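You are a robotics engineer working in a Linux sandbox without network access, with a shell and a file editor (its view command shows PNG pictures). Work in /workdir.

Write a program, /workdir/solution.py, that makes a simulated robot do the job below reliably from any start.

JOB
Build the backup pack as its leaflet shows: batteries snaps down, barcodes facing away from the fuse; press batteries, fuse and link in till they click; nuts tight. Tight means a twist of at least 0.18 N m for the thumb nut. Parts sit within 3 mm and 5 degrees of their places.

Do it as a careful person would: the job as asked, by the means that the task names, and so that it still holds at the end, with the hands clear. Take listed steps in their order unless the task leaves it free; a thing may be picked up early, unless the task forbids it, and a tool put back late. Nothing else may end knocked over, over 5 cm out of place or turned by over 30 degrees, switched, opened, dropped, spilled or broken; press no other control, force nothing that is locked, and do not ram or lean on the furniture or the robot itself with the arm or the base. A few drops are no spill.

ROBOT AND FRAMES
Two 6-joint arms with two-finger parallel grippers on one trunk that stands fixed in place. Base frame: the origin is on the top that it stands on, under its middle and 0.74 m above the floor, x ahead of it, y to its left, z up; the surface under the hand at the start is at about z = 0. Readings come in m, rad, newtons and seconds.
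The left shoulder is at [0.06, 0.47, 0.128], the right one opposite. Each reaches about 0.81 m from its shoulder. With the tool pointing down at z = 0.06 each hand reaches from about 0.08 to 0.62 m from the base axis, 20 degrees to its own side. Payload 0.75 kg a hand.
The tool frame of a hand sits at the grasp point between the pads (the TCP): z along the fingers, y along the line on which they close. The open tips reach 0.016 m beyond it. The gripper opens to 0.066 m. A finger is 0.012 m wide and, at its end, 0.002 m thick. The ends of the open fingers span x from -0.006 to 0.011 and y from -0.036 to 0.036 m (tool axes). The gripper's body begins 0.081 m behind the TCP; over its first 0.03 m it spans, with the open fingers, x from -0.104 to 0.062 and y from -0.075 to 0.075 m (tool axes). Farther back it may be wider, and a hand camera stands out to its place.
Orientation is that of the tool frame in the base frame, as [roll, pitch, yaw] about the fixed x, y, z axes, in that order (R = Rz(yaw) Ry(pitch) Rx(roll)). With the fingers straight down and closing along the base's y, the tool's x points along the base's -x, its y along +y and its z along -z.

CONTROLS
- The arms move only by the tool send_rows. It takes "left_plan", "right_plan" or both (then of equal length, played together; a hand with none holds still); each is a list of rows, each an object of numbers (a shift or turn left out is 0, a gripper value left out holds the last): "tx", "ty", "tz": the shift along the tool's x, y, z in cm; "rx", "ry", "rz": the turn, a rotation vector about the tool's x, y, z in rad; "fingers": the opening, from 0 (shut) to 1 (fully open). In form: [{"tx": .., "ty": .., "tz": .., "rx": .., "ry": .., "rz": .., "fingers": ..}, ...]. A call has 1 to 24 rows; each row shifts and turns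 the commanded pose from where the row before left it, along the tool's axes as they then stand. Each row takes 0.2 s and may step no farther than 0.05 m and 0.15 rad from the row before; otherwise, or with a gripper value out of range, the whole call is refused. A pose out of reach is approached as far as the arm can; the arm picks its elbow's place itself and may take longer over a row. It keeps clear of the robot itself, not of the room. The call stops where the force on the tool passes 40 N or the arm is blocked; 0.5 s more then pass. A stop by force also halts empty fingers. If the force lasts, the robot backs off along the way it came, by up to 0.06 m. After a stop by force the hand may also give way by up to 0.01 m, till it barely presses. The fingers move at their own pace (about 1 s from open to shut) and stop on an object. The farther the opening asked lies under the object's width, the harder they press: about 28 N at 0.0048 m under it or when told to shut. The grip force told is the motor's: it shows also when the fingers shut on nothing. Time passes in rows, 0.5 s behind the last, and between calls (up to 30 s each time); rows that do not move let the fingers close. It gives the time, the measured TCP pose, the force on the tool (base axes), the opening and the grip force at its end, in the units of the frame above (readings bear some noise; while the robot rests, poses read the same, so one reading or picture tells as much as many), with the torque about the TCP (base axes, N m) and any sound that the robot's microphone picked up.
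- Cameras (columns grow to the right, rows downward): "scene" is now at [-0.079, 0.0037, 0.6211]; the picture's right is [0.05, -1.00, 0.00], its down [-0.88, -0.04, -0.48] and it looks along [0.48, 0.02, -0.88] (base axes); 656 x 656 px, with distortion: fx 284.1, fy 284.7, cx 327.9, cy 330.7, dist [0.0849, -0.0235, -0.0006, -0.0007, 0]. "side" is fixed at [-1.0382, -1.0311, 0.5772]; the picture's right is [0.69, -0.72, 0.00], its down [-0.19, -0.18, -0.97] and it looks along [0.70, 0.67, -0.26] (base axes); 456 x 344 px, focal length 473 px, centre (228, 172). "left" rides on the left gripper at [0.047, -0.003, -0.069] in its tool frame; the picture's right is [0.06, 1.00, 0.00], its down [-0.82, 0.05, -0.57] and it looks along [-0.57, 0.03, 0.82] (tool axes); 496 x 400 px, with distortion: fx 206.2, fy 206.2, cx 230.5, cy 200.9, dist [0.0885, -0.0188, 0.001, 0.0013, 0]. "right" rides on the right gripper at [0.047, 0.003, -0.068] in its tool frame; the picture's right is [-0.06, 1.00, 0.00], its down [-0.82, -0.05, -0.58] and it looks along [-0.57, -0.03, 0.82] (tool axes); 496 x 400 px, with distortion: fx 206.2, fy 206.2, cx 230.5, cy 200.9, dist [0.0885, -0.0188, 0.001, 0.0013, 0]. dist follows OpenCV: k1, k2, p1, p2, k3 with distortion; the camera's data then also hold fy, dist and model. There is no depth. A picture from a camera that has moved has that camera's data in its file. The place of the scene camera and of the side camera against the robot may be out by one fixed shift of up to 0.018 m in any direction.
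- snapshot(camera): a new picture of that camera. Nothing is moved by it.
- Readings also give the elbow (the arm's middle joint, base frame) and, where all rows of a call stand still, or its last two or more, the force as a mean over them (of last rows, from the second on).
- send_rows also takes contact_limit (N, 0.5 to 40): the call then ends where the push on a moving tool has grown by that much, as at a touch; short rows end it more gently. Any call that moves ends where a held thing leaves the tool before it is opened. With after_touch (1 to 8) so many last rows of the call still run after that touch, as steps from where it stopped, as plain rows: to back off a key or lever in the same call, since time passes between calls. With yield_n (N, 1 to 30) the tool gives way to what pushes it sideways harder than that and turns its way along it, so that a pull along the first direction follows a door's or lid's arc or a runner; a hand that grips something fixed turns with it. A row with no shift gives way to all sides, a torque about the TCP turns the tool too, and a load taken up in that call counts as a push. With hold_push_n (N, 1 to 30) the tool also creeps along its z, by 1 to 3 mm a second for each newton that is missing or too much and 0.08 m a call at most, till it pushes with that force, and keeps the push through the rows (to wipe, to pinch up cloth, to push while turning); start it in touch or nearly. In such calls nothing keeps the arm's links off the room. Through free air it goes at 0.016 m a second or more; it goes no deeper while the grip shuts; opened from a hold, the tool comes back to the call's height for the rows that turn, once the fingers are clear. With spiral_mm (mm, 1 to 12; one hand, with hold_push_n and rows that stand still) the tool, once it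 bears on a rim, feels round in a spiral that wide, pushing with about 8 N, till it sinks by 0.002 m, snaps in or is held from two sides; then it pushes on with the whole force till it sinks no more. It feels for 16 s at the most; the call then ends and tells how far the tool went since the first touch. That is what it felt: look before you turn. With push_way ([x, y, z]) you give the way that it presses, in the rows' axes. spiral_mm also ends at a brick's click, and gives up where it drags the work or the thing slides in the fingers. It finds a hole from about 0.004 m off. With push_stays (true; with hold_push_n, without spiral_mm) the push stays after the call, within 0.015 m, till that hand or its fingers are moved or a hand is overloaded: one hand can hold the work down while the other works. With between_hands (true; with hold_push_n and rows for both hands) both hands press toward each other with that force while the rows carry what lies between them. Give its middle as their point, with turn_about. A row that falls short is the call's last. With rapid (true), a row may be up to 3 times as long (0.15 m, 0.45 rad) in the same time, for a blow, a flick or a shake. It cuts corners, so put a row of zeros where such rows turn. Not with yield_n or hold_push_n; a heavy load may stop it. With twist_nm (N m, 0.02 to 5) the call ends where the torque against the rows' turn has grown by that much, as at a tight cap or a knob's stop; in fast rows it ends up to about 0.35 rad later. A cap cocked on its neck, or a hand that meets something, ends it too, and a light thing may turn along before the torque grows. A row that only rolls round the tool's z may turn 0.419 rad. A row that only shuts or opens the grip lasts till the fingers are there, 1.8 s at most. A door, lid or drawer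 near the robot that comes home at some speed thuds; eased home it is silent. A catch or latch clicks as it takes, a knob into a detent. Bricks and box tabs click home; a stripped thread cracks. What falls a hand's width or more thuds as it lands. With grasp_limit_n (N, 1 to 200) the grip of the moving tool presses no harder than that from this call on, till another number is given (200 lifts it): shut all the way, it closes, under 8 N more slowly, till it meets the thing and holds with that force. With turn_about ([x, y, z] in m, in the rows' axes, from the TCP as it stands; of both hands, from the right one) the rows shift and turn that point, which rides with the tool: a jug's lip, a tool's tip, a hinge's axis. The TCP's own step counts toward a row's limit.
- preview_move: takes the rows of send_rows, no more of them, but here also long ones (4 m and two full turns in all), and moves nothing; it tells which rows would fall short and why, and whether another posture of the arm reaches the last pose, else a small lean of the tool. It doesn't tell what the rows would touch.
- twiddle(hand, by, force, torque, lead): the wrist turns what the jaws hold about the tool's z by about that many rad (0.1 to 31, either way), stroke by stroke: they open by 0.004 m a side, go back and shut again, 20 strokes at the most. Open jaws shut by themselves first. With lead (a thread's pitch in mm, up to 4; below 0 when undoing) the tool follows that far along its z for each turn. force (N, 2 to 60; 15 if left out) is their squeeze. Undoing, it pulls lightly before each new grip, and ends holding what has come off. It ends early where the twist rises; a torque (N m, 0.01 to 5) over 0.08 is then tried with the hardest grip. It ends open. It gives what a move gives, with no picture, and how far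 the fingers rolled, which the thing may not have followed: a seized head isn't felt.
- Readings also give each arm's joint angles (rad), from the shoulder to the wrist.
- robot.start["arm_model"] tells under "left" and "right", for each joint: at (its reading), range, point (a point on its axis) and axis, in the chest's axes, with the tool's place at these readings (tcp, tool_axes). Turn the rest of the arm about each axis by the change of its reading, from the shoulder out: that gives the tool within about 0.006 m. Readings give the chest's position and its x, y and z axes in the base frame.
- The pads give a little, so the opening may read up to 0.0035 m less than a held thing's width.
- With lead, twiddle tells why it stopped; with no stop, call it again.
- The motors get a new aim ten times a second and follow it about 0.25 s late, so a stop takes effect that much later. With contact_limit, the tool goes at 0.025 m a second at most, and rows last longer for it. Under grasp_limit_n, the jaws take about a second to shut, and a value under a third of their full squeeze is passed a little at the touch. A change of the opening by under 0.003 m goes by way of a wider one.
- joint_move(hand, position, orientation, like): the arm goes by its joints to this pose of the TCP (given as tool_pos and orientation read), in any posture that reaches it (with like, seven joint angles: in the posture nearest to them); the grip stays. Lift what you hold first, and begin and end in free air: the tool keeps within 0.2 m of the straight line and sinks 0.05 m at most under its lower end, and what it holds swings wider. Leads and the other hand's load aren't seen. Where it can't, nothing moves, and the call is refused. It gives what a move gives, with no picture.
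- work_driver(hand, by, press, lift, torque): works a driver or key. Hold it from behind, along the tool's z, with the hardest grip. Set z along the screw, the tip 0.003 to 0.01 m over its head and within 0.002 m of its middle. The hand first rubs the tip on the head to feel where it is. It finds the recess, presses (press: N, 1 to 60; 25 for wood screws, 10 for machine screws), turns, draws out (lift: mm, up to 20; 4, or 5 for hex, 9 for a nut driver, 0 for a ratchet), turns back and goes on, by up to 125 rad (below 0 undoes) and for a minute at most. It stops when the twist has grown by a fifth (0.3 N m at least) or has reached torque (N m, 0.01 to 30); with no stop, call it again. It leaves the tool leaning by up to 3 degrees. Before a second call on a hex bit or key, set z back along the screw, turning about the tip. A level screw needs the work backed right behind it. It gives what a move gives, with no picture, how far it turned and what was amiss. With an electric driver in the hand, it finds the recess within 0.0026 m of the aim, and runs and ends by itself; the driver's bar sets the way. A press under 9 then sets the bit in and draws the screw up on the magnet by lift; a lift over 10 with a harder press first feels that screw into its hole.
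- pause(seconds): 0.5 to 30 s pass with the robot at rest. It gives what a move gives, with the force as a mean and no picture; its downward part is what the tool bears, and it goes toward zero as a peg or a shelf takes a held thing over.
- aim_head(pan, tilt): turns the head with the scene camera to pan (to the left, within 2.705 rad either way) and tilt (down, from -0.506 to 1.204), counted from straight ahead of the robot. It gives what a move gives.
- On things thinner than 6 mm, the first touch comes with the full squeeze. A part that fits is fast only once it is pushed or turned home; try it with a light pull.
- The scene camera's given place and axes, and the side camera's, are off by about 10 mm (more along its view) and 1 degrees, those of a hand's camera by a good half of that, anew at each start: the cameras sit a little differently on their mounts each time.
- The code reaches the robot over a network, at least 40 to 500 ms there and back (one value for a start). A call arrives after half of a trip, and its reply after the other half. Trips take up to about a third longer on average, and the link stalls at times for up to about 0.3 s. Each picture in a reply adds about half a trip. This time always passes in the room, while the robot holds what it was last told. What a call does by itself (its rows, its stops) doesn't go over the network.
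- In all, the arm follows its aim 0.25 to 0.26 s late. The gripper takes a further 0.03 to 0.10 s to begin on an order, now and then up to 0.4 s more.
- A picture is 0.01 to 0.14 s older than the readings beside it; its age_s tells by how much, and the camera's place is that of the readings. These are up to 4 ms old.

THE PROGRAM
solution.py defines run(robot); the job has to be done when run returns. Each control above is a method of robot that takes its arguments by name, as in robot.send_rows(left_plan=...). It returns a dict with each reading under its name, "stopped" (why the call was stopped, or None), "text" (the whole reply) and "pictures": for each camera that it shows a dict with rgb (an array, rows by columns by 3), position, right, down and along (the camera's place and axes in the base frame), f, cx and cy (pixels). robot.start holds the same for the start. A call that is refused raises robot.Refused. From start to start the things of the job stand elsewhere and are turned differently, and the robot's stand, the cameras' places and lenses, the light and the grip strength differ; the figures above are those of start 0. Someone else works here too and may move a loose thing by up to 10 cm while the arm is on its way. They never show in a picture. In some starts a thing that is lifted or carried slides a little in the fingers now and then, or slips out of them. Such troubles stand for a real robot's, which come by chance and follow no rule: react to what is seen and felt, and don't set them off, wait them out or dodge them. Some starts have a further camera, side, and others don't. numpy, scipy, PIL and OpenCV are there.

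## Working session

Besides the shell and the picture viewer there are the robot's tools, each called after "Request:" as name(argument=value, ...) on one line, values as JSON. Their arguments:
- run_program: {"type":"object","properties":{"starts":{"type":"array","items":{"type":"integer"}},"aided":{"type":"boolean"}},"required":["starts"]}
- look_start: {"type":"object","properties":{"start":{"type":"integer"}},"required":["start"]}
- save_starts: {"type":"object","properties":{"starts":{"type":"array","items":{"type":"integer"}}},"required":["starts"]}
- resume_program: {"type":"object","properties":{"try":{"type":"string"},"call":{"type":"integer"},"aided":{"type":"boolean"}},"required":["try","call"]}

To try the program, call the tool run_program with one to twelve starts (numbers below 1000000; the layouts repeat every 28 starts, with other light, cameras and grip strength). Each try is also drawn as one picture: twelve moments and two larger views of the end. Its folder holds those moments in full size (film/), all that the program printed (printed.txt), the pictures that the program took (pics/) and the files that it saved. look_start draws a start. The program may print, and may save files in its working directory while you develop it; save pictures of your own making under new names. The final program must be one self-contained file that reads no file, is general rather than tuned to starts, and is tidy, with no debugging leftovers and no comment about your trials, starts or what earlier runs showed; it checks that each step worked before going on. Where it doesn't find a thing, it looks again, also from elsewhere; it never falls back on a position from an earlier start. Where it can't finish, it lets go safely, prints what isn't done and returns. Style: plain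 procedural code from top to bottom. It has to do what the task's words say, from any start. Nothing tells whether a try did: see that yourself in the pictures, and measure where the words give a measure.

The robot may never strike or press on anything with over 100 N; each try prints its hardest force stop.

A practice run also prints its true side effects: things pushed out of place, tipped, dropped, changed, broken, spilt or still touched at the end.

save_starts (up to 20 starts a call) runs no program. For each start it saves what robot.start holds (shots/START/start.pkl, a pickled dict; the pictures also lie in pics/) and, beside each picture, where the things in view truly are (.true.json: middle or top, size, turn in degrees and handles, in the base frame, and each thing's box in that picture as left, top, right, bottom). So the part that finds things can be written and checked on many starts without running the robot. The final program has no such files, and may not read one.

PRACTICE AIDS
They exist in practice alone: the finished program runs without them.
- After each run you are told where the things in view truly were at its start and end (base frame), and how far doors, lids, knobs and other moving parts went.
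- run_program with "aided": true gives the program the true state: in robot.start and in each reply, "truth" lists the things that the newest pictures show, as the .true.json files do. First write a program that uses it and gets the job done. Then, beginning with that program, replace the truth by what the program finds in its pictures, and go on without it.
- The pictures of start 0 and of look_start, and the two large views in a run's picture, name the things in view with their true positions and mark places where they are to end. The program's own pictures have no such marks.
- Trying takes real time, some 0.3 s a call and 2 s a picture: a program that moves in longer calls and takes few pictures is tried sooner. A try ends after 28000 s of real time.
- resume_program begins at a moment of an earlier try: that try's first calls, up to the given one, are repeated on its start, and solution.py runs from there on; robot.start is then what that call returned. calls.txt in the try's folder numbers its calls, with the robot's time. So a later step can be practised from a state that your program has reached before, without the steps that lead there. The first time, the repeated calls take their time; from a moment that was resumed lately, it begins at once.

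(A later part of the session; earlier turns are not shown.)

```bash
cd /workdir/src; cat a_head.py b_solid.py c_models.py d_vision.py
```

```text
"""Builds the backup pack: batteries, clamp plate, thumb nuts, fuse and link, in the leaflet's order.

The arms' readings are some millimetres and degrees off, so every grasp and every insertion is
steered by the hand camera: the outlines of simple solid models are fitted to its pictures.
Poses are 4x4 matrices in metres. A thing's frame has x to the right, y away from the robot
and z up, with its origin under its middle.
"""
from itertools import product

import cv2
import numpy as np
from scipy.spatial.transform import Rotation

MM = 0.001
DEG = np.pi / 180


# ---------------------------------------------------------------- poses

def pose(shift=(0, 0, 0), turn=(0, 0, 0)):
    T = np.eye(4)
    T[:3, :3] = cv2.Rodrigues(np.array(turn, float))[0]
    T[:3, 3] = shift
    return T


def at(x=0.0, y=0.0, z=0.0, yaw=0.0):
    """A pose from millimetres and degrees."""
    return pose((x * MM, y * MM, z * MM), (0, 0, yaw * DEG))


def inv(T):
    return np.linalg.inv(T)


def about(axis, angle):
    return pose(turn=np.eye(3)[axis] * angle)


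def carry(T, points):
    """Points moved by a pose, or by each of a stack of poses."""
    return np.asarray(points) @ np.swapaxes(T[..., :3, :3], -1, -2) + T[..., None, :3, 3]


def raised(T, height):
    T = T.copy()
    T[..., 2, 3] += height
    return T


def turn_of(T):
    return Rotation.from_matrix(T[:3, :3]).as_rotvec()


def gap(A, B):
    """Shift and turn that lead from A to B, in A's axes."""
    D = inv(A) @ B
    return np.r_[D[:3, 3], turn_of(D)]


def yaw_of(T):
    return np.arctan2(T[1, 0], T[0, 0])


def unit(v):
    return v / np.maximum(np.linalg.norm(v, axis=-1, keepdims=True), 1e-12)


def spread(x, y, z, rx, ry, rz):
    """Standard deviations from millimetres and degrees."""
    return np.array([x * MM, y * MM, z * MM, rx * DEG, ry * DEG, rz * DEG])


# ---------------------------------------------------------------- solid models

def prism(corners, z0, z1, colour, edge):
    """An upright convex prism (mm) whose edges are rounded by `edge`."""
    corners = np.array(corners, float) * MM
    count = len(corners)
    side = unit(np.roll(corners, -1, 0) - corners)
    out = np.c_[side[:, 1], -side[:, 0]]
    before = np.roll(out, 1, 0)
    core = corners - edge * MM * (out + before) / (1 + np.sum(out * before, 1, keepdims=True))
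    points = np.r_[np.c_[core, np.full(count, (z0 + edge) * MM)],
                   np.c_[core, np.full(count, (z1 - edge) * MM)]]
    normals = np.r_[np.c_[out, np.zeros(count)], [[0, 0, -1], [0, 0, 1]]]
    offsets = np.r_[np.sum(out * corners, 1), -z0 * MM, z1 * MM]
    i = np.arange(count)
    j = (i + 1) % count
    edges = np.r_[np.c_[i, j, i, np.full(count, count)],
                  np.c_[i + count, j + count, i, np.full(count, count + 1)],
                  np.c_[j, j + count, i, j]]
    middle = points.mean(0)
    return dict(points=points, normals=normals, offsets=offsets, edges=edges, colour=colour, edge=edge * MM,
                middle=middle, radius=np.linalg.norm(points - middle, axis=1).max() + 2 * edge * MM)


def box(x, y, width, depth, z0, z1, colour, edge=0.0):
    corners = [(x + a * width / 2, y + b * depth / 2) for a, b in ((-1, -1), (1, -1), (1, 1), (-1, 1))]
    return prism(corners, z0, z1, colour, edge)


def drum(x, y, across, z0, z1, colour, edge=0.0, sides=24):
    angles = np.arange(sides) * 2 * np.pi / sides
    return prism(np.c_[x + across / 2 * np.cos(angles), y + across / 2 * np.sin(angles)], z0, z1, colour, edge)


def placed(T, solids):
    moved = []
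    for solid in solids:
        normals = solid['normals'] @ T[:3, :3].T
        moved.append(dict(solid, points=carry(T, solid['points']), middle=carry(T, [solid['middle']])[0],
                          normals=normals, offsets=solid['offsets'] + normals @ T[:3, 3]))
    return moved


def bounds(solids):
    """The lowest and the highest corner of the box round some solids."""
    return (np.min([s['points'].min(0) - s['edge'] for s in solids], 0),
            np.max([s['points'].max(0) + s['edge'] for s in solids], 0))


def ray_depths(solids, eye, rays):
    """How far each ray goes till it enters each solid (inf where it misses)."""
    depths = np.full((len(rays), len(solids)), np.inf)
    if not solids:
        return depths
    ways = np.array([solid['middle'] for solid in solids]) - eye
    near = np.sum(ways ** 2, 1) - (rays @ ways.T) ** 2 < np.array([solid['radius'] for solid in solids]) ** 2
    for k in np.flatnonzero(near.any(0)):
        solid, which = solids[k], np.flatnonzero(near[:, k])
        slope = rays[which] @ solid['normals'].T
        slope[np.abs(slope) < 1e-9] = 1e-9
        reach = (solid['offsets'] - solid['normals'] @ eye) / slope
        enter = np.where(slope < 0, reach, -np.inf).max(1)
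        leave = np.where(slope > 0, reach, np.inf).min(1)
        depths[which, k] = np.where((enter < leave) & (enter > 0), enter, np.inf)
    return depths


def clearance(points, solids, enough):
    """How far each point is from the nearest solid (below 0: inside it), up to `enough`."""
    flat = points.reshape(-1, 3)
    x, y, z = flat.T.copy()
    least, most = flat.min(0) - enough, flat.max(0) + enough
    found = np.full(len(flat), float(enough))
    for solid in solids:
        low, high = bounds([solid])
        if np.all(low < most) and np.all(high > least):
            low, high = low - enough, high + enough
            which = np.flatnonzero((z < high[2]) & (x > low[0]) & (x < high[0]) & (y > low[1]) & (y < high[1]))
            found[which] = np.minimum(found[which], (flat[which] @ solid['normals'].T - solid['offsets']).max(1))
    return found.reshape(points.shape[:-1])


# ---------------------------------------------------------------- the things (mm)

BOARD_TOP = 8.0
DECK = 22.0
PLATE_SEAT = 70.0
NUT_SEAT = 75.0
STUD_TOP = 85.0
SOCKETS = [(x, y) for y in (41.1, -0.9) for x in (0, -44, 44)]
HOLDERS = [(x, y) for y in (35, -20) for x in (0, -60, 60)]
STUDS = [(82, 20), (-82, 20)]
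FUSE_SOCKET = (-40, -49)
LINK_SOCKET = (40, -49)

# The first solid of each part is the one that it is found by. A battery's barcode faces along y.
PARTS = {
    'battery': [box(0, 0, 26, 17, 3, 48.5, 'teal', 1.9), box(-12, -8.2, 3.6, 2.2, 2.5, 47, 'stripe'),
                box(0, 8.4, 20, 0.4, 28, 39, 'label'), box(0, 0, 24, 15, 2.8, 3.2, 'snaps'),
                box(0, 0, 20, 7, 0, 3, 'snaps')],
    'plate': [box(0, 0, 59.5, 13.5, 5, 23, 'dark', 1.6), box(0, 0, 192, 54, 0, 5, 'light', 0.5)],
    'nut': [drum(0, 0, 26.9, 4.8, 14.9, 'yellow', 0.3), drum(0, 0, 13, 0, 4.8, 'yellow'),
            drum(0, 0, 6.4, 14.9, 15, 'bore', sides=12), drum(0, 0, 6.4, -0.1, 0, 'bore', sides=12)],
    'fuse': [box(0, 0, 32, 14, 11, 34, 'yellow', 2), box(0, 0, 26, 10, 0, 11, 'yellow')],
    'link': [drum(0, 0, 22, 11.5, 37, 'red', 2.2), drum(0, 0, 14, 0, 11.5, 'yellow', 1)],
}
ROUND = ('nut', 'link')
MIDDLES = {kind: pose(np.mean(bounds(solids), 0)) for kind, solids in PARTS.items()}

STANDS = {
    'base': ([box(0, 0, 210, 140, 0, DECK, 'light', 2.2),
              box(*FUSE_SOCKET, 34.7, 18.2, DECK, DECK + 9.9, 'dark'),
              drum(*LINK_SOCKET, 23.1, DECK, DECK + 12, 'dark')]
             + [box(x, y, 35.1, 25.7, DECK, DECK + 11.8, 'dark') for x, y in SOCKETS]
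             + [drum(x, y, 12, DECK, PLATE_SEAT, 'steel', sides=6) for x, y in STUDS]
             + [drum(x, y, 6, PLATE_SEAT, STUD_TOP, 'steel', sides=6) for x, y in STUDS]),
    'battery board': ([box(0, 0, 200, 140, 0, BOARD_TOP, 'board')]
                      + [box(x, y, 36.3, 27, BOARD_TOP, 20, 'dark') for x, y in HOLDERS]),
    'parts board': ([box(0, 0, 200, 140, 0, BOARD_TOP, 'board'),
                     box(-70, -32, 35.8, 19.8, BOARD_TOP, 16, 'dark'),
                     drum(-18, -32, 23.9, BOARD_TOP, 19, 'dark')]
                    + [box(x, 33, 7.5, 60, BOARD_TOP, 16, 'dark') for x in (50, -50)]),
    'leaflet': placed(about(0, -27 * DEG), [box(0, 1, 420, 2, 0, 297, 'light'), box(0, 0, 410, 1, 8, 290, 'print')]),
}

# Where the parts are kept on their boards.
STOCK = {
    'battery board': [('battery', at(x, y, BOARD_TOP)) for x, y in HOLDERS],
    'parts board': [('plate', at(0, 33, 16)), ('nut', at(30, -32, BOARD_TOP)), ('nut', at(77, -32, BOARD_TOP)),
                    ('fuse', at(-70, -32, BOARD_TOP)), ('link', at(-18, -32, BOARD_TOP))],
}

# ---------------------------------------------------------------- fitting outlines to pictures

# For each colour, the mix of red, green and blue in which it stands out from its surroundings.
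CHANNELS = {'dark': (-0.33, -0.34, -0.33), 'light': (0.33, 0.34, 0.33), 'teal': (-1.6, 0.8, 0.8),
            'yellow': (0.7, 0.4, -1.1), 'bore': (-0.7, -0.4, 1.1), 'red': (1.3, -0.9, -0.4)}
# The step in that mix that counts as a full edge.
CONTRAST = {'dark': 0.26, 'light': 0.18, 'teal': 0.16, 'yellow': 0.22, 'bore': 0.18, 'red': 0.22}
BRIGHT_COLOURS = ('teal', 'yellow', 'red')
GLARE = 0.2


def view_of(picture, width=None):
    """A picture made ready for fitting: grey is made neutral and of brightness one."""
    rgb = picture['rgb'].astype(np.float32)
    pixels = rgb[::4, ::4].reshape(-1, 3)
    light = pixels.mean(1)
    grey = (np.ptp(pixels, axis=1) < 0.25 * light) & (light > 0.6 * np.percentile(light, 80))
    rgb = rgb / np.maximum(np.median(pixels[grey] if grey.sum() > 50 else pixels, axis=0), 1)
    smooth = cv2.GaussianBlur(rgb, (0, 0), 0.7)
    camera = np.eye(4)
    camera[:3] = np.c_[picture['right'], picture['down'], picture['along'], picture['position']]
    camera[:3, :3] = Rotation.from_matrix(camera[:3, :3]).as_matrix()
    return dict(rgb=rgb, smooth=smooth, camera=camera, width=width, held=[], hidden=np.zeros(rgb.shape[:2], np.uint8),
                focal=np.array([picture['f'], picture.get('fy', picture['f'])]),
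                centre=np.array([picture['cx'], picture['cy']]) - 0.5,
                dist=np.array(picture.get('dist', np.zeros(5)), float),
                channels={name: smooth @ np.float32(mix) for name, mix in CHANNELS.items()})


def project(view, points):
    """Pixels of points given in the camera's axes."""
    depth = np.maximum(points[..., 2], 0.003)
    x, y = points[..., 0] / depth, points[..., 1] / depth
    k1, k2, p1, p2, k3 = view['dist']
    r2 = np.minimum(x * x + y * y, 3.0)
    scale = 1 + r2 * (k1 + r2 * (k2 + r2 * k3))
    u = x * scale + 2 * p1 * x * y + p2 * (r2 + 2 * x * x)
    v = y * scale + 2 * p2 * x * y + p1 * (r2 + 2 * y * y)
    return np.stack([u, v], -1) * view['focal'] + view['centre']


def pixels_of(view, T, points):
    """Pixels of points given in the frame T."""
    return project(view, carry(inv(view['camera']) @ T, points))


def rays_of(view, pixels):
    """The directions in which pixels look."""
    pixels = np.array(pixels, float).reshape(-1, 2)
    rays = np.c_[(pixels - view['centre']) / view['focal'], np.ones(len(pixels))]
    for _ in range(12):
        rays[:, :2] += 0.8 * (pixels - project(view, rays)) / view['focal']
    return unit(rays) @ view['camera'][:3, :3].T


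def sample(image, pixels):
    pixels = pixels.astype(np.float32)
    flat = pixels.reshape(len(pixels), -1, 2)
    values = cv2.remap(image, flat[..., 0], flat[..., 1], cv2.INTER_LINEAR, borderMode=cv2.BORDER_REPLICATE)
    return values.reshape(pixels.shape[:-1] + image.shape[2:])


def in_sight(view, pixels, margin=3):
    rows, columns = view['hidden'].shape
    u, v = np.round(pixels).astype(int).T
    inside = (u >= margin) & (u < columns - margin) & (v >= margin) & (v < rows - margin)
    return inside & (view['hidden'][v.clip(0, rows - 1), u.clip(0, columns - 1)] == 0)


def outline(view, T, solids, others=(), spacing=3.0):
    """Points on the visible outline of the solids, whose frame lies at T. `others` only hide or back them.

    A glossy face that is seen almost edge on loses its colour, so the edge before it counts as outline too.
    """
    seen = inv(view['camera']) @ T
    eye = inv(seen)[:3, 3]
    pixel = 1 / view['focal'][0]
    pieces = []
    for k, solid in enumerate(solids):
        if solid['colour'] not in CHANNELS:
            continue
        facing = (solid['normals'] @ eye - solid['offsets'] + solid['edge']) / np.linalg.norm(solid['middle'] - eye)
        facing = np.sort(facing[solid['edges'][:, 2:]], 1)
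        glare = GLARE * (solid['colour'] == 'teal')
        edges = solid['edges'][(facing[:, 0] <= 0) & (facing[:, 1] > 0) | (facing[:, 0] <= glare) & (facing[:, 1] > 2 * glare)]
        a, b = solid['points'][edges[:, 0]], solid['points'][edges[:, 1]]
        length = np.linalg.norm(b - a, axis=1) / np.linalg.norm((a + b) / 2 - eye, axis=1)
        counts = np.maximum(1, np.round(length / pixel / spacing)).astype(int)
        which = np.repeat(np.arange(len(edges)), counts)
        share = (np.arange(len(which)) - np.repeat(np.cumsum(counts) - counts, counts) + 0.5) / counts[which]
        points = a[which] + share[:, None] * (b - a)[which]
        along = unit(b - a)[which]
        out = unit(np.cross(along, points - eye))
        out *= np.sign(np.sum(out * (points - solid['middle']), 1))[:, None]
        pieces.append((points + solid['edge'] * out, along, out, np.full(len(which), k)))
    points, along, out, owner = (np.concatenate(p) for p in zip(*pieces))
    keep = in_sight(view, pixels_of(view, T, points)) & (carry(seen, points)[:, 2] > 0.02)
    points, along, out, owner = (v[keep] for v in (points, along, out, owner))
    others = list(others) + view['held']
    colours = np.array([solid['colour'] for solid in solids + others])
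    far = np.linalg.norm(points - eye, axis=1)
    rays = np.concatenate([unit(points + aside * pixel * far[:, None] * out - eye) for aside in (-0.3, -2.5, 3.0)])
    depths = np.c_[ray_depths(solids, eye, rays), ray_depths(others, view['camera'][:3, 3], rays @ T[:3, :3].T)]
    depths[np.arange(len(rays)), np.tile(owner, 3)] = np.inf
    on, inside, outside = np.split(depths, 3)
    behind = np.where(np.isfinite(outside.min(1)), colours[outside.argmin(1)], 'table')
    own = colours[owner]
    keep = ((on.min(1) > far - 0.7 * MM) & (inside.min(1) > far - 4 * MM)
            & (outside.min(1) > far - 4 * MM - 6 * pixel * far) & (behind != own)
            & ~(np.isin(own, ('dark', 'light')) & np.isin(behind, BRIGHT_COLOURS + ('held',))))
    return dict(points=points[keep], along=along[keep], out=out[keep], colour=own[keep])


def in_picture(view, T, marks):
    """Pixels of outline points, and the outward normals there."""
    pixels = pixels_of(view, T, marks['points'])
    along = unit(pixels_of(view, T, marks['points'] + 1e-4 * marks['along']) - pixels)
    out = pixels_of(view, T, marks['points'] + 1e-4 * marks['out']) - pixels
    return pixels, unit(out - along * np.sum(out * along, 1, keepdims=True))


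def find_edges(view, pixels, normals, colours, reach):
    """Along each normal: the way to the nearest strong edge of the right kind, and its strength."""
    steps = np.arange(-reach - 1.5, reach + 1.51, 0.5)
    along = normals[:, ::-1] * [1, -1]
    grid = (pixels[:, None, None] + steps[None, :, None, None] * normals[:, None, None]
            + np.array([-1.2, 0, 1.2])[None, None, :, None] * along[:, None, None])
    profile = np.zeros(grid.shape[:2])
    for colour in set(colours):
        profile[colours == colour] = sample(view['channels'][colour], grid[colours == colour]).mean(2)
    fall = profile[:, :-4] - profile[:, 4:]
    steps = steps[3:-3]
    left, middle, right = fall[:, :-2], fall[:, 1:-1], fall[:, 2:]
    peaks = np.where((middle >= left) & (middle > right), middle, 0)
    best = np.argmax(peaks * np.exp(-0.5 * (steps / max(reach, 2.5)) ** 2), 1)
    i = np.arange(len(pixels)), best
    fine = 0.5 * (left[i] - right[i]) / np.minimum(left[i] - 2 * middle[i] + right[i], -1e-6)
    return steps[best] + 0.5 * np.clip(fine, -1, 1), peaks[i]


def edge_equations(view, T, marks, reach):
    """Linear equations for the small move of a frame that lays its outline on the picture's edges."""
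    pixels, normals = in_picture(view, T, marks)
    miss, strength = find_edges(view, pixels, normals, marks['colour'], reach)
    slope = np.stack([np.sum((pixels_of(view, T, marks['points'] + 1e-5 * axis) - pixels) * normals, 1) / 1e-5
                      for axis in np.eye(3)], 1)
    trust = np.clip(strength / [CONTRAST[colour] for colour in marks['colour']] - 0.1, 0, 1)
    return np.c_[slope, np.cross(marks['points'], slope)], miss, trust


def solve_step(J, miss, trust, reach, pull, sigma):
    """A robust least-squares step, drawn toward `pull` with the standard deviations `sigma`."""
    step = np.zeros(J.shape[1])
    prior = np.diag(1 / np.asarray(sigma) ** 2)
    for soft in (0.6, 0.35, 0.25):
        weight = trust / (1 + ((miss - J @ step) / (soft * reach)) ** 2) ** 2 / (0.5 * reach + 0.5) ** 2
        normal = J.T @ (J * weight[:, None]) + prior
        step = np.linalg.solve(normal, J.T @ (weight * miss) + prior @ pull)
    return step


def fit(views, T, solids, sigma, others=(), reaches=(8, 5, 3, 2, 2), expected=None):
    """Refines T, the pose of the solids, from one or more views.

    Blur makes a whole outline look a little larger or smaller; that is fitted along with the pose.
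    Returns the pose, the share of the outline that lies on an edge, and the number of such points.
    """
    expected = T if expected is None else expected
    for reach in reaches:
        outlines = [(view, outline(view, T, solids, others)) for view in views]
        equations = [edge_equations(view, T, marks, reach) for view, marks in outlines if len(marks['points']) >= 8]
        if not equations:
            return T, 0.0, 0
        J, miss, trust = (np.concatenate(e) for e in zip(*equations))
        J = np.c_[J, np.ones(len(J))]
        step = solve_step(J, miss, trust, reach, np.r_[gap(T, expected), 0], np.r_[sigma, 0.3])
        T = T @ pose(step[:3], step[3:6])
    good = trust / (1 + ((miss - J @ step) / 1.1) ** 4)
    return T, good.mean(), int(good.sum())


def fit_near(view, T, solids, sigma, others=()):
    """Like fit, but from several starts round T, so that it does not settle on the wrong edges."""
    starts = [np.zeros(3)] + [side * axis * 2 * sigma[:3] for axis in np.eye(3) for side in (1, -1)]
    fits = [fit([view], T @ pose(start), solids, sigma, others, expected=T) for start in starts]
    return max(fits, key=lambda f: f[1] - 0.002 * np.sum((gap(T, f[0]) / sigma) ** 2))


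def search(view, T, solids, sigma, others=(), radius=0.025, yaws=(-6, 0, 6), tries=4):
    """Like fit, from a rough guess: the outline is first slid and turned in its own plane."""
    stride = 2.5 * np.linalg.norm((T - view['camera'])[:3, 3]) / view['focal'][0]
    steps = np.arange(-radius, radius + stride / 2, stride)
    shifts = np.stack(np.meshgrid(steps, steps, [0.0]), -1)[:, :, 0] @ T[:3, :3].T
    seen_shifts = (shifts @ view['camera'][:3, :3]).astype(np.float32)
    slopes = {}
    candidates = []
    for yaw in yaws:
        turned = T @ at(yaw=yaw)
        marks = outline(view, turned, solids, others, spacing=5)
        if len(marks['points']) < 8:
            continue
        normals = in_picture(view, turned, marks)[1]
        points = carry(inv(view['camera']) @ turned, marks['points']).astype(np.float32)
        score = np.zeros(shifts.shape[:2], np.float32)
        for colour in set(marks['colour']):
            if colour not in slopes:
                soft = cv2.GaussianBlur(view['channels'][colour], (0, 0), 1.5)
                slope = np.dstack(np.gradient(soft)[::-1]) * (view['hidden'] == 0)[..., None]
                slopes[colour] = slope / (np.linalg.norm(slope, axis=2, keepdims=True) + 0.2 * CONTRAST[colour])
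                slopes[colour][[0, -1]] = slopes[colour][:, [0, -1]] = 0
            own = marks['colour'] == colour
            found = sample(slopes[colour], project(view, points[own, None, None] + seen_shifts))
            score -= np.einsum('nijk,nk->ij', found, normals[own]) / len(points)
        for row, column in np.argwhere(score == cv2.dilate(score, np.ones((5, 5)))):
            candidates.append((score[row, column], pose(shifts[row, column]) @ turned))
    candidates.sort(key=lambda c: -c[0])
    fits = [fit([view], start, solids, sigma, others, reaches=(8, 6, 4, 3, 2, 2)) for _, start in candidates[:tries]]
    return max(fits, key=lambda f: f[1] ** 2 * np.sqrt(f[2]), default=(T, 0.0, 0))
```

```bash
cd /workdir/src; cat e_fingers.py f_loose.py g_arm.py
```

```text
# ---------------------------------------------------------------- the fingers in the hand's pictures

# Outline edges of a finger in the tool's axes (mm, y counted from its pad), and the side that is free.
FINGER_EDGES = [((-2.6, 0.1, 13.6), (-23.1, 5.8, -43.2), (-1, 0, 0), 40),
                ((8.4, 2.7, 14.2), (15.9, 18.6, -22.6), (1, 0, 1), 40),
                ((0.2, -0.1, 16.0), (6.1, -0.05, 16.0), (0, 0, 1), 10)]
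FINGER_SHADES = [[(-1.7, 0, 16), (8, 0, 16), (8, 1.9, 16), (17.4, 21.8, -30), (10, 25, -52), (-26, 6.6, -51)],
                 [(14.8, 2, -17), (14.8, 100, -17), (-26, 75, -51), (-26, 6.6, -51)]]


def finger_points(points, width, side):
    return (np.array(points, float) * MM + [0, width / 2, 0]) * [1, side, 1]


def finger_marks(width):
    parts = []
    for side in (1, -1):
        for a, b, out, count in FINGER_EDGES:
            a, b = finger_points([a, b], width, side)
            parts.append((np.linspace(a, b, count), np.tile(unit(b - a), (count, 1)), np.tile(out, (count, 1))))
    points, along, out = (np.concatenate(p) for p in zip(*parts))
    return dict(points=points, along=along, out=out.astype(float), colour=np.full(len(points), 'dark'))


def fit_mount(views, given):
    """The camera's true pose in the tool's axes, from the fingers' outlines, and the share that fits."""
    views = [dict(view, camera=np.eye(4)) for view in views]
    best = (given, 0.0)
    for guess in [(0, 0, 0), (6, 0, 0), (-6, 0, 0), (0, 6, 0), (0, -6, 0)]:
        for depth in (0, 10, -10):
            T = inv(given @ at(guess[0], guess[1], depth))
            for reach in (25, 18, 12, 8, 5, 3, 2, 2):
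                equations = []
                for view in views:
                    marks = finger_marks(view['width'])
                    J, miss, trust = edge_equations(view, T, marks, reach)
                    equations.append((J, miss, trust * in_sight(view, in_picture(view, T, marks)[0])))
                J, miss, trust = (np.concatenate(e) for e in zip(*equations))
                step = solve_step(J, miss, trust, reach, gap(T, inv(given)), spread(6, 4, 6, 0.4, 0.4, 0.4))
                T = T @ pose(step[:3], step[3:])
            share = np.mean((np.abs(miss) < 1) & (trust > 0.05))
            if share > best[1]:
                best = (inv(T), share)
            if share > 0.9:
                return best
    return best


def hide_fingers(view, mount):
    for side in (1, -1):
        for shade in FINGER_SHADES:
            corners = finger_points(shade, view['width'], side)
            rim = np.concatenate([np.linspace(a, b, 12) for a, b in zip(corners, np.roll(corners, -1, 0))])
            pixels = project(view, carry(inv(mount), rim))
            cv2.fillPoly(view['hidden'], [np.round(pixels.clip(-3000, 3000)).astype(np.int32)], 1)
    view['hidden'] = cv2.dilate(view['hidden'], cv2.getStructuringElement(cv2.MORPH_ELLIPSE, (7, 7)))



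# ---------------------------------------------------------------- parts that may lie any way round

ORIENTATIONS = Rotation.random(3000, random_state=0).as_matrix()
COMPASS = np.array([(np.cos(angle), np.sin(angle)) for angle in np.arange(16) * np.pi / 8])
# For each colour, a mix of red, green and blue that reaches the brightness only on parts of that colour.
TINGES = {'teal': (-6.4, 3.2, 3.2), 'yellow': (0, 3.6, -3.6), 'red': (3.3, -5.5, 2.2)}


def tinge(view, colour):
    """How much each pixel is of a colour, from 0 to 1."""
    light = view['channels']['light']
    if colour == 'dark':
        return np.clip((0.85 - light) / 0.4, 0, 1)
    return np.clip(view['smooth'] @ np.float32(TINGES[colour]) / (light + 0.15) - 0.1, 0, 1)


def first_hits(view, rays, solids):
    """For each ray the number of the first solid that it meets (-1 for none), and the way to it."""
    depths = np.c_[ray_depths(solids, view['camera'][:3, 3], rays), np.full(len(rays), 9.0)]
    first = depths.argmin(1)
    return np.where(first < len(solids), first, -1), depths.min(1)


def patches(view, kind, others):
    """Patches of a part's colour and size that no known thing accounts for: their rims' rays, and their places."""
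    solid = PARTS[kind][0]
    eye = view['camera'][:3, 3]
    mask = ((tinge(view, solid['colour']) > 0.45) & (view['hidden'] == 0)).astype(np.uint8)
    if len(rows) == 0:
        return []
    rays = rays_of(view, np.c_[columns, rows])
    first, far = first_hits(view, rays, others)
    colours = np.array([other['colour'] for other in others] + ['table'])[first]
    known = (colours == solid['colour']) | ((colours == 'print') & (eye[2] + far * rays[:, 2] > 0.035))
    explained = np.zeros_like(mask)
    explained[rows[known], columns[known]] = 1
    small = np.ones((3, 3))
    mask = cv2.morphologyEx(mask, cv2.MORPH_CLOSE, small) & ~cv2.dilate(explained, small)
    mask = cv2.morphologyEx(mask, cv2.MORPH_OPEN, small)
    count, labels = cv2.connectedComponents(cv2.dilate(mask, small, iterations=2 if view['width'] else 1))
    found = []
    for label in range(1, count):
        rim = rays_of(view, cv2.convexHull(cv2.findNonZero(mask * (labels == label))))
        middle = unit(rim.max(0) + rim.min(0))
        if middle[2] < -0.3:
            far = (0.025 - eye[2]) / middle[2]
            if 0.3 < far * np.linalg.norm(rim - middle, axis=1).max() / solid['radius'] < 1.9:
                found.append((rim, eye + far * middle))
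    return found


def likely_poses(kind, rims, eyes, spot, count=10):
    """Poses of a part, unlike each other, whose hulls best fill the rims seen from some eyes."""
    solids = [solid for solid in PARTS[kind][:2] if solid['colour'] == PARTS[kind][0]['colour']]
    points = np.concatenate([solid['points'][::3 if kind in ROUND else 1] for solid in solids])
    middle = solids[0]['middle']
    turned = (points - middle) @ ORIENTATIONS.transpose(0, 2, 1)
    places = np.tile(spot, (len(ORIENTATIONS), 1))
    for _ in range(4):
        slopes, misses = [], []
        for rim, eye in zip(rims, eyes):
            axis = unit(rim.mean(0))
            across = unit(np.cross(axis, (0.6, 0.8, 0)))
            sides = COMPASS @ [across, np.cross(axis, across)]
            far = (places.mean(0) - eye) @ axis
            ways = turned + places[:, None] - eye
            hull = (ways @ sides.T / (ways @ axis)[..., None]).max(1) + solids[0]['edge'] / far
            misses.append(far * ((rim @ sides.T / (rim @ axis)[:, None]).max(0) - hull))
            slopes.append(sides)
        slopes, misses = np.concatenate(slopes), np.concatenate(misses, 1)
        steps = misses @ slopes @ np.linalg.inv(slopes.T @ slopes + 0.05 * np.eye(3))
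        places += steps
    misses -= steps @ slopes.T
    badness = np.sum(np.where(misses > 0, 1, 0.4) * misses ** 2, 1)
    shapes, poses = [], []
    for k in np.argsort(badness)[:400]:
        shape = np.cov(turned[k].T) / np.sum(np.var(points, 0))
        if len(poses) < count and all(np.linalg.norm(shape - other) > 0.12 for other in shapes):
            T = pose(places[k] - ORIENTATIONS[k] @ middle)
            T[:3, :3] = ORIENTATIONS[k]
            shapes.append(shape)
            poses.append(T)
    return poses


def colour_match(views, T, kind, others):
    """How well a part at T accounts for the colours in the pictures there, from 0 to 1."""
    solids = placed(T, PARTS[kind])
    both, either = 0.0, 1e-6
    for view in views:
        corners = pixels_of(view, np.eye(4), np.concatenate([solid['points'] for solid in solids]))
        (u0, v0), (u1, v1) = np.clip([corners.min(0) - 6, corners.max(0) + 7], 0, view['hidden'].shape[::-1]).astype(int)
        pixels = np.mgrid[u0:u1, v0:v1].reshape(2, -1).T
        pixels = pixels[in_sight(view, pixels)]
        every = solids + others + view['held']
        first = first_hits(view, rays_of(view, pixels), every)[0]
        colours = np.array([solid['colour'] for solid in every] + ['table'])[first]
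        own = (first >= 0) & (first < len(solids))
        for colour in {solid['colour'] for solid in solids} & set(BRIGHT_COLOURS):
            counts = (own & (colours != 'bore')) | ~np.isin(colours, (colour, 'bore', 'held'))
            seen, expected = tinge(view, colour)[pixels[counts, 1], pixels[counts, 0]], (colours == colour)[counts]
            both += np.sum(seen * expected)
            either += np.sum(np.maximum(seen, expected))
    return both / either


def flips(kind, T):
    """The poses in which a part fills the same room as at T."""
    middle = pose(PARTS[kind][0]['middle'])
    turns = [np.eye(4), about(0, np.pi)] + ([about(1, np.pi), about(2, np.pi)] if kind == 'battery' else [])
    return [T @ middle @ turn @ inv(middle) for turn in turns]


def locate(views, kind, others, spot):
    """The pose of a loose part near a spot, from several views, or None."""
    rims, eyes = [], []
    for view in views:
        near = [(np.linalg.norm(place - spot), rim) for rim, place in patches(view, kind, others)]
        distance, rim = min(near, key=lambda p: p[0], default=(1, None))
        if distance < 0.05:
            rims.append(rim)
            eyes.append(view['camera'][:3, 3])
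    if not rims:
        return None
    solids = placed(inv(MIDDLES[kind]), PARTS[kind])
    rated = [(0, 0, T) for T in likely_poses(kind, rims, eyes, spot)]
    for keep in (10, 3):
        starts, rated = [T for *_, pose_ in rated[:keep] for T in flips(kind, pose_)[:2 if keep > 3 else 4]], []
        for start in starts:
            T, share, _ = fit(views, start @ MIDDLES[kind], solids, spread(6, 6, 6, 15, 15, 15), others, (8, 6, 4, 3, 2, 2))
            T = T @ inv(MIDDLES[kind])
            rated.append((share, colour_match(views, T, kind, others) if kind != 'plate' else share, T))
        rated.sort(key=lambda r: -r[0] - 1.5 * r[1])
    share, match, T = rated[0]
    log('locate', kind, len(rims), [(round(float(a), 2), round(float(b), 2), int(np.arccos(c[2, 2]) / DEG)) for a, b, c in rated[:8]], view=views[0], T=T, solids=PARTS[kind], others=others)
    return T if share > 0.4 and match > 0.45 and 0 < (T @ MIDDLES[kind])[2, 3] < 0.11 else None


# ---------------------------------------------------------------- the arms' reach

UPPER_ARM = np.array([0.05955, 0.3])
FOREARM = 0.3
WRIST_TO_TOOL = 0.1997
EASY_REACH = 0.594
JOINT_RANGES = np.array([(-2.6, 2.6), (-1.8, 1.2), (0.05, 3.09), (-2.6, 2.6), (0.3, 2.18), (-2.95, 2.95)])
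FULL_OPENING = 0.066
SIDE = {'right': 1, 'left': -1}
# Upright cylinders round the robot's own body that its hands keep out of: x, y, radius and height.
BODY = [(0.065, 0.47, 0.112, 0.09), (0.065, 0.47, 0.05, 0.135), (0.065, -0.47, 0.112, 0.09),
        (0.065, -0.47, 0.05, 0.135), (-0.025, 0, 0.079, 0.055), (-0.025, 0, 0.03, 1.0)]
# Sections of a finger in the tool's axes (mm): z, its back and front in x, and its thickness.
FINGER_SECTIONS = [(16, -2.6, 8.4, 2), (10, -5, 10, 4.5), (3, -7.5, 11.5, 7.5), (-5, -10, 13, 10.5),
                   (-13, -13, 15, 14), (-22, -16, 17, 18), (-35, -20, 28, 23), (-52, -26, 20, 25)]
FINGER_POINTS = np.array([(x, y, z) for z, back, front, thick in FINGER_SECTIONS
                          for x in (back, (back + front) / 2, front) for y in (0, thick)]) * MM
# The rail, the bracket, the camera and the wrist.
PALM_POINTS = np.array([(x, y, z) for x in (-35, 35) for y in (-75, -38, 0, 38, 75) for z in (-81, -111)]
                       + [(x, y, z) for x in (-104, -70) for y in (-22, 22) for z in (-81, -111)]
                       + [(x, y, -57) for x in (45, 60) for y in (-10, 10)]
                       + [(x, y, z) for x, y in 45 * COMPASS[::2] for z in (-150, -200)]) * MM
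# The tool's axes in a thing's frame: fingers down, closing along x, the camera on the robot's side.
DOWN = np.array([[0, -1, 0, 0], [-1, 0, 0, 0], [0, 0, -1, 0], [0, 0, 0, 1.0]])
FINGERTIPS = at(3, 0, 16)
PADS = at(3, 0, 8)


def hand_at(x, y, z, yaw=0.0, lean=0.0):
    """The tool's pose with the fingertips at a place (mm); it leans away from its camera's side."""
    return at(x, y, z, yaw) @ DOWN @ about(1, lean * DEG) @ inv(FINGERTIPS)


def hand_points(T, opening):
    """Points on the hand's surface, for a tool pose or a stack of them."""
    finger = FINGER_POINTS + np.multiply.outer(opening, [[0, 0.5, 0]])
    return np.concatenate([carry(T, finger), carry(T, finger * [1, -1, 1]), carry(T, PALM_POINTS)], -2)


def shoulder(hand):
    return np.array([0.06, -0.47 * SIDE[hand], 0.128])


def forward(hand, q):
    side = SIDE[hand]
    return (pose(shoulder(hand)) @ about(2, side * q[0]) @ about(1, q[1])
            @ pose((UPPER_ARM[0], 0, UPPER_ARM[1])) @ about(1, q[2] - np.pi / 2) @ pose((FOREARM, 0, 0))
            @ about(0, side * q[3]) @ about(1, q[4]) @ pose((WRIST_TO_TOOL, 0, 0))
            @ about(0, side * q[5]) @ about(1, np.pi / 2))


def wrist_of(hand, T):
    """The way from the shoulder to the wrist."""
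    return T[..., :3, 3] - WRIST_TO_TOOL * T[..., :3, 2] - shoulder(hand)


def inverse(hand, T):
    """Joint angles for a tool pose or a stack of them; an arm that can't reach comes out stretched."""
    side = SIDE[hand]
    x, y, z = wrist_of(hand, T).T
    upper, kink = np.linalg.norm(UPPER_ARM), np.arctan2(*UPPER_ARM)
    bend = np.arccos(np.clip((x * x + y * y + z * z - upper ** 2 - FOREARM ** 2) / (2 * upper * FOREARM), -1, 1))
    lean = np.arctan2(np.hypot(x, y), z) - np.arctan2(FOREARM * np.sin(bend), upper + FOREARM * np.cos(bend))
    swing = np.arctan2(y, x)
    forearm = Rotation.from_euler('ZY', np.stack([swing, lean + bend - np.pi / 2], -1)).inv().as_matrix()
    M = forearm @ T[..., :3, :3] @ about(1, -np.pi / 2)[:3, :3]
    return np.stack([side * swing, lean - kink, bend + kink, side * np.arctan2(M[..., 1, 0], -M[..., 2, 0]),
                     np.arccos(np.clip(M[..., 0, 0], -1, 1)), side * np.arctan2(M[..., 0, 1], M[..., 0, 2])], -1)


def leeway(hand, T):
    """How far (m) each of a stack of poses is from the robot's body and from the end of the arm's reach."""
    q = inverse(hand, T)
    reach = np.minimum(EASY_REACH - np.linalg.norm(wrist_of(hand, T), axis=1),
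                       0.15 * np.minimum(q - JOINT_RANGES[:, 0], JOINT_RANGES[:, 1] - q).min(1))
    margins = [np.where(reach > 0, reach, reach - 0.01)]
    points = hand_points(T, FULL_OPENING)
    for x, y, radius, height in BODY:
        aside = np.hypot(points[..., 0] - x, points[..., 1] - y) - radius
        margins.append(np.maximum(aside, points[..., 2] - height).min(1))
    return np.min(margins, 0)


# ---------------------------------------------------------------- moving the arms

# How far each joint gives under a torque (rad per N m).
GIVE = np.array([0, 1 / 300, 1 / 800, 0, 0, 0])


class Trouble(Exception):
    """A step that could not be done."""


def new_arm(robot, hand):
    arm = dict(robot=robot, hand=hand, learned=np.zeros((6, 2)), doubt=np.tile(np.eye(2) * 0.002 ** 2, (6, 1, 1)),
               fix=dict(shift=np.zeros(3), skew=np.eye(3)), fixes=[], held=None, heard='', parked=False)
    take_reading(arm, robot.start)
    lose_aim(arm)
    return arm


def take_reading(arm, reply):
    hand = arm['hand']
    arm['read'] = pose(reply[hand + '_tool_pos'])
    arm['read'][:3, :3] = Rotation.from_euler('xyz', reply[hand + '_orientation']).as_matrix()
    arm['joints'] = inverse(hand, arm['read'])
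    arm['posture'] = list(reply[hand + '_joint angles'])
    arm['width'] = reply[hand + '_grip_width']
    arm['heard'] += str(reply.get('heard') or '')
    log_reply(arm, reply)


def as_true(fix, read):
    """Where the tool truly is at a reading. A fix holds the error that the hand's camera found."""
    T = read.copy()
    T[..., :3, 3] += fix['shift']
    T[..., :3, :3] = fix['skew'] @ read[..., :3, :3]
    return T


def as_read(fix, T):
    return as_true(dict(shift=-fix['shift'], skew=fix['skew'].T), T)


def tool(arm):
    return as_true(arm['fix'], arm['read'])


def bands(arm, q):
    """Each joint's sag under the arm's weight, and half the width of its dead band (rad)."""
    droop = 0.052 * np.hypot(*wrist_of(arm['hand'], forward(arm['hand'], q))[:2]) - 0.0045
    sag = np.array([0, droop, 0.0085, 0, 0.0005, 0])
    slack = np.array([0.005, 0.0035 + 0.38 * abs(droop), 0.0075, 0.0015, 0.001, 0.0045])
    return sag + arm['learned'][:, 0], np.maximum(slack + arm['learned'][:, 1], 0)


def learn_bands(arm, before, way):
    """Refines each joint's sag and dead band from where it came to rest (a small Kalman filter)."""
    sag, slack = bands(arm, arm['joints'])
    surprise = arm['joints'] - inverse(arm['hand'], arm['aim']) - sag + way * slack
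    moved = arm['joints'] - before
    for j in range(6):
        arm['doubt'][j] += np.eye(2) * (0.0003 ** 2 + (0.003 * np.linalg.norm(moved[:3])) ** 2)
        if moved[j] * way[j] > 0.002:
            H = np.array([1, -way[j]])
            gain = arm['doubt'][j] @ H / (H @ arm['doubt'][j] @ H + 0.0022 ** 2)
            arm['learned'][j] += gain * np.clip(surprise[j], -0.006, 0.006)
            arm['doubt'][j] -= np.outer(gain, H @ arm['doubt'][j])


def lose_aim(arm):
    """After a call that set the arm's aim by itself, takes it to be where the arm rests."""
    arm['aim'] = forward(arm['hand'], arm['joints'] - bands(arm, arm['joints'])[0])
    arm['aim known'] = False


def check_hold(arm):
    part = arm['held']
    if part and abs(arm['width'] - part['width']) > 0.003:
        arm['held'] = None
        part.update(on=None, near=tool(arm)[:3, 3])
        grip(arm, part['opening'])
        raise Trouble(f"the {part['kind']} has slipped out of the fingers")


def regain_aim(arm):
    """In free air, gives the arm an aim that is known exactly."""
    lose_aim(arm)
    try:
        take_reading(arm, arm['robot'].joint_move(
            hand=arm['hand'], position=arm['aim'][:3, 3].tolist(), like=arm['posture'],
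            orientation=Rotation.from_matrix(arm['aim'][:3, :3]).as_euler('xyz').tolist()))
    except arm['robot'].Refused:
        return
    arm['aim known'] = True
    check_hold(arm)


def send(arm, rows, **options):
    """Plays rows. Returns whether all of them ran."""
    for first in range(0, len(rows), 24):
        reply = arm['robot'].send_rows(**{arm['hand'] + '_plan': rows[first:first + 24]}, **options)
        take_reading(arm, reply)
        cut_short = reply['stopped'] or 'short by' in reply['text'] or 'out of reach' in reply['text']
        if cut_short:
            lose_aim(arm)
        check_hold(arm)
        if cut_short:
            return False
    return True


def rows_through(arm, aims):
    """Rows that lead the arm's aim through these poses."""
    rows = []
    for aim in aims:
        while True:
            step = gap(arm['aim'], aim)
            size = max(np.linalg.norm(step[:3]) / 0.048, np.linalg.norm(step[3:]) / 0.145, 1.0)
            step /= size
            rows.append(dict(zip(('tx', 'ty', 'tz', 'rx', 'ry', 'rz'), (step * [100, 100, 100, 1, 1, 1]).tolist())))
            arm['aim'] = arm['aim'] @ pose(step[:3], step[3:])
            if size == 1.0:
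                break
    return rows


def line_through(arm, goals, stride):
    """Readings along straight lines through true poses, about `stride` apart. The wrist rolls the way it can."""
    hand, start, line = arm['hand'], arm['read'], []
    for goal in as_read(arm['fix'], np.array(goals)):
        roll = SIDE[hand] * inverse(hand, np.array([start, goal]))[:, 5]
        A, B = start @ about(2, -roll[0]), goal @ about(2, -roll[1])
        way = gap(A, B)
        turn = np.linalg.norm(way[3:] + [0, 0, roll[1] - roll[0]])
        count = int(max(np.linalg.norm(way[:3]) / stride, turn / 0.125)) + 1
        line += [A @ pose(t * way[:3], t * way[3:]) @ about(2, roll[0] + t * (roll[1] - roll[0]))
                 for t in np.arange(1, count + 1) / count]
        start = goal
    return np.array(line)


def move(arm, *goals, stride=0.03, opening=None, push=None):
    """Moves the tool through true poses, leading each joint by its dead band. Returns whether it got there.

    With push (N) the tool is expected to meet something, and ends bearing down with that force.
    """
    hand = arm['hand']
    before = last = arm['joints']
    way = np.zeros(6)
    aims = []
    for q in inverse(hand, line_through(arm, goals, stride)):
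        turning = np.abs(q - last) > 0.0008
        way = np.where(turning, np.sign(q - last), way)
        last = np.where(turning, q, last)
        sag, slack = bands(arm, q)
        aims.append(q - sag + way * slack)
    if push:
        lever = np.array([forward(hand, q)[2, 3] - forward(hand, q + nudge)[2, 3] for nudge in np.eye(6) * 1e-4]) / 1e-4
        count = int(push / 4) + 1
        aims += [aims[-1] + GIVE * lever * push * (k + 1) / count for k in range(count)]
    rows = rows_through(arm, [forward(hand, q) for q in aims + aims[-1:]])
    if opening is not None:
        rows[len(rows) // 3]['fingers'] = min(opening / FULL_OPENING, 1.0)
    arm['parked'] = False
    done = send(arm, rows)
    if done and push is None and arm['aim known']:
        learn_bands(arm, before, way)
    return done


def grip(arm, opening, **options):
    send(arm, [dict(fingers=min(opening / FULL_OPENING, 1.0))], **options)


def roll_to(arm, angle, step, twist=None):
    """Rolls the tool round its own axis, to an angle of the wrist or till a twist. Returns whether it got there."""
    turn = angle - SIDE[arm['hand']] * inverse(arm['hand'], arm['aim'])[5]
    count = int(abs(turn) / step) + 1
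    arm['aim'] = arm['aim'] @ about(2, turn)
    return send(arm, [dict(rz=turn / count)] * count, **(dict(twist_nm=twist) if twist else {}))


def rest_at(arm, T):
    """Aims the tool so that it bears on nothing when it is on the axis of T."""
    hand = arm['hand']
    q = inverse(hand, as_read(arm['fix'], T))
    q -= bands(arm, q)[0]
    q[5] = inverse(hand, arm['aim'])[5]
    send(arm, rows_through(arm, [forward(hand, q)]))


def settle(arm, goal, within, stride=0.012):
    """Brings the tool to a pose, to within that much sideways if it can."""
    for _ in range(4):
        move(arm, goal, stride=stride)
        aside, miss = np.linalg.norm((tool(arm) - goal)[:2, 3]), gap(goal, tool(arm))
        log('settle', miss / spread(1, 1, 1, 1, 1, 1))
        if aside < within and abs(miss[5]) < 0.45 * DEG * within / MM:
            return
    if aside > within + 0.002 or np.linalg.norm(miss[3:]) > 3 * DEG:
        raise Trouble(f"the {arm['hand']} hand can't get to its place")
```

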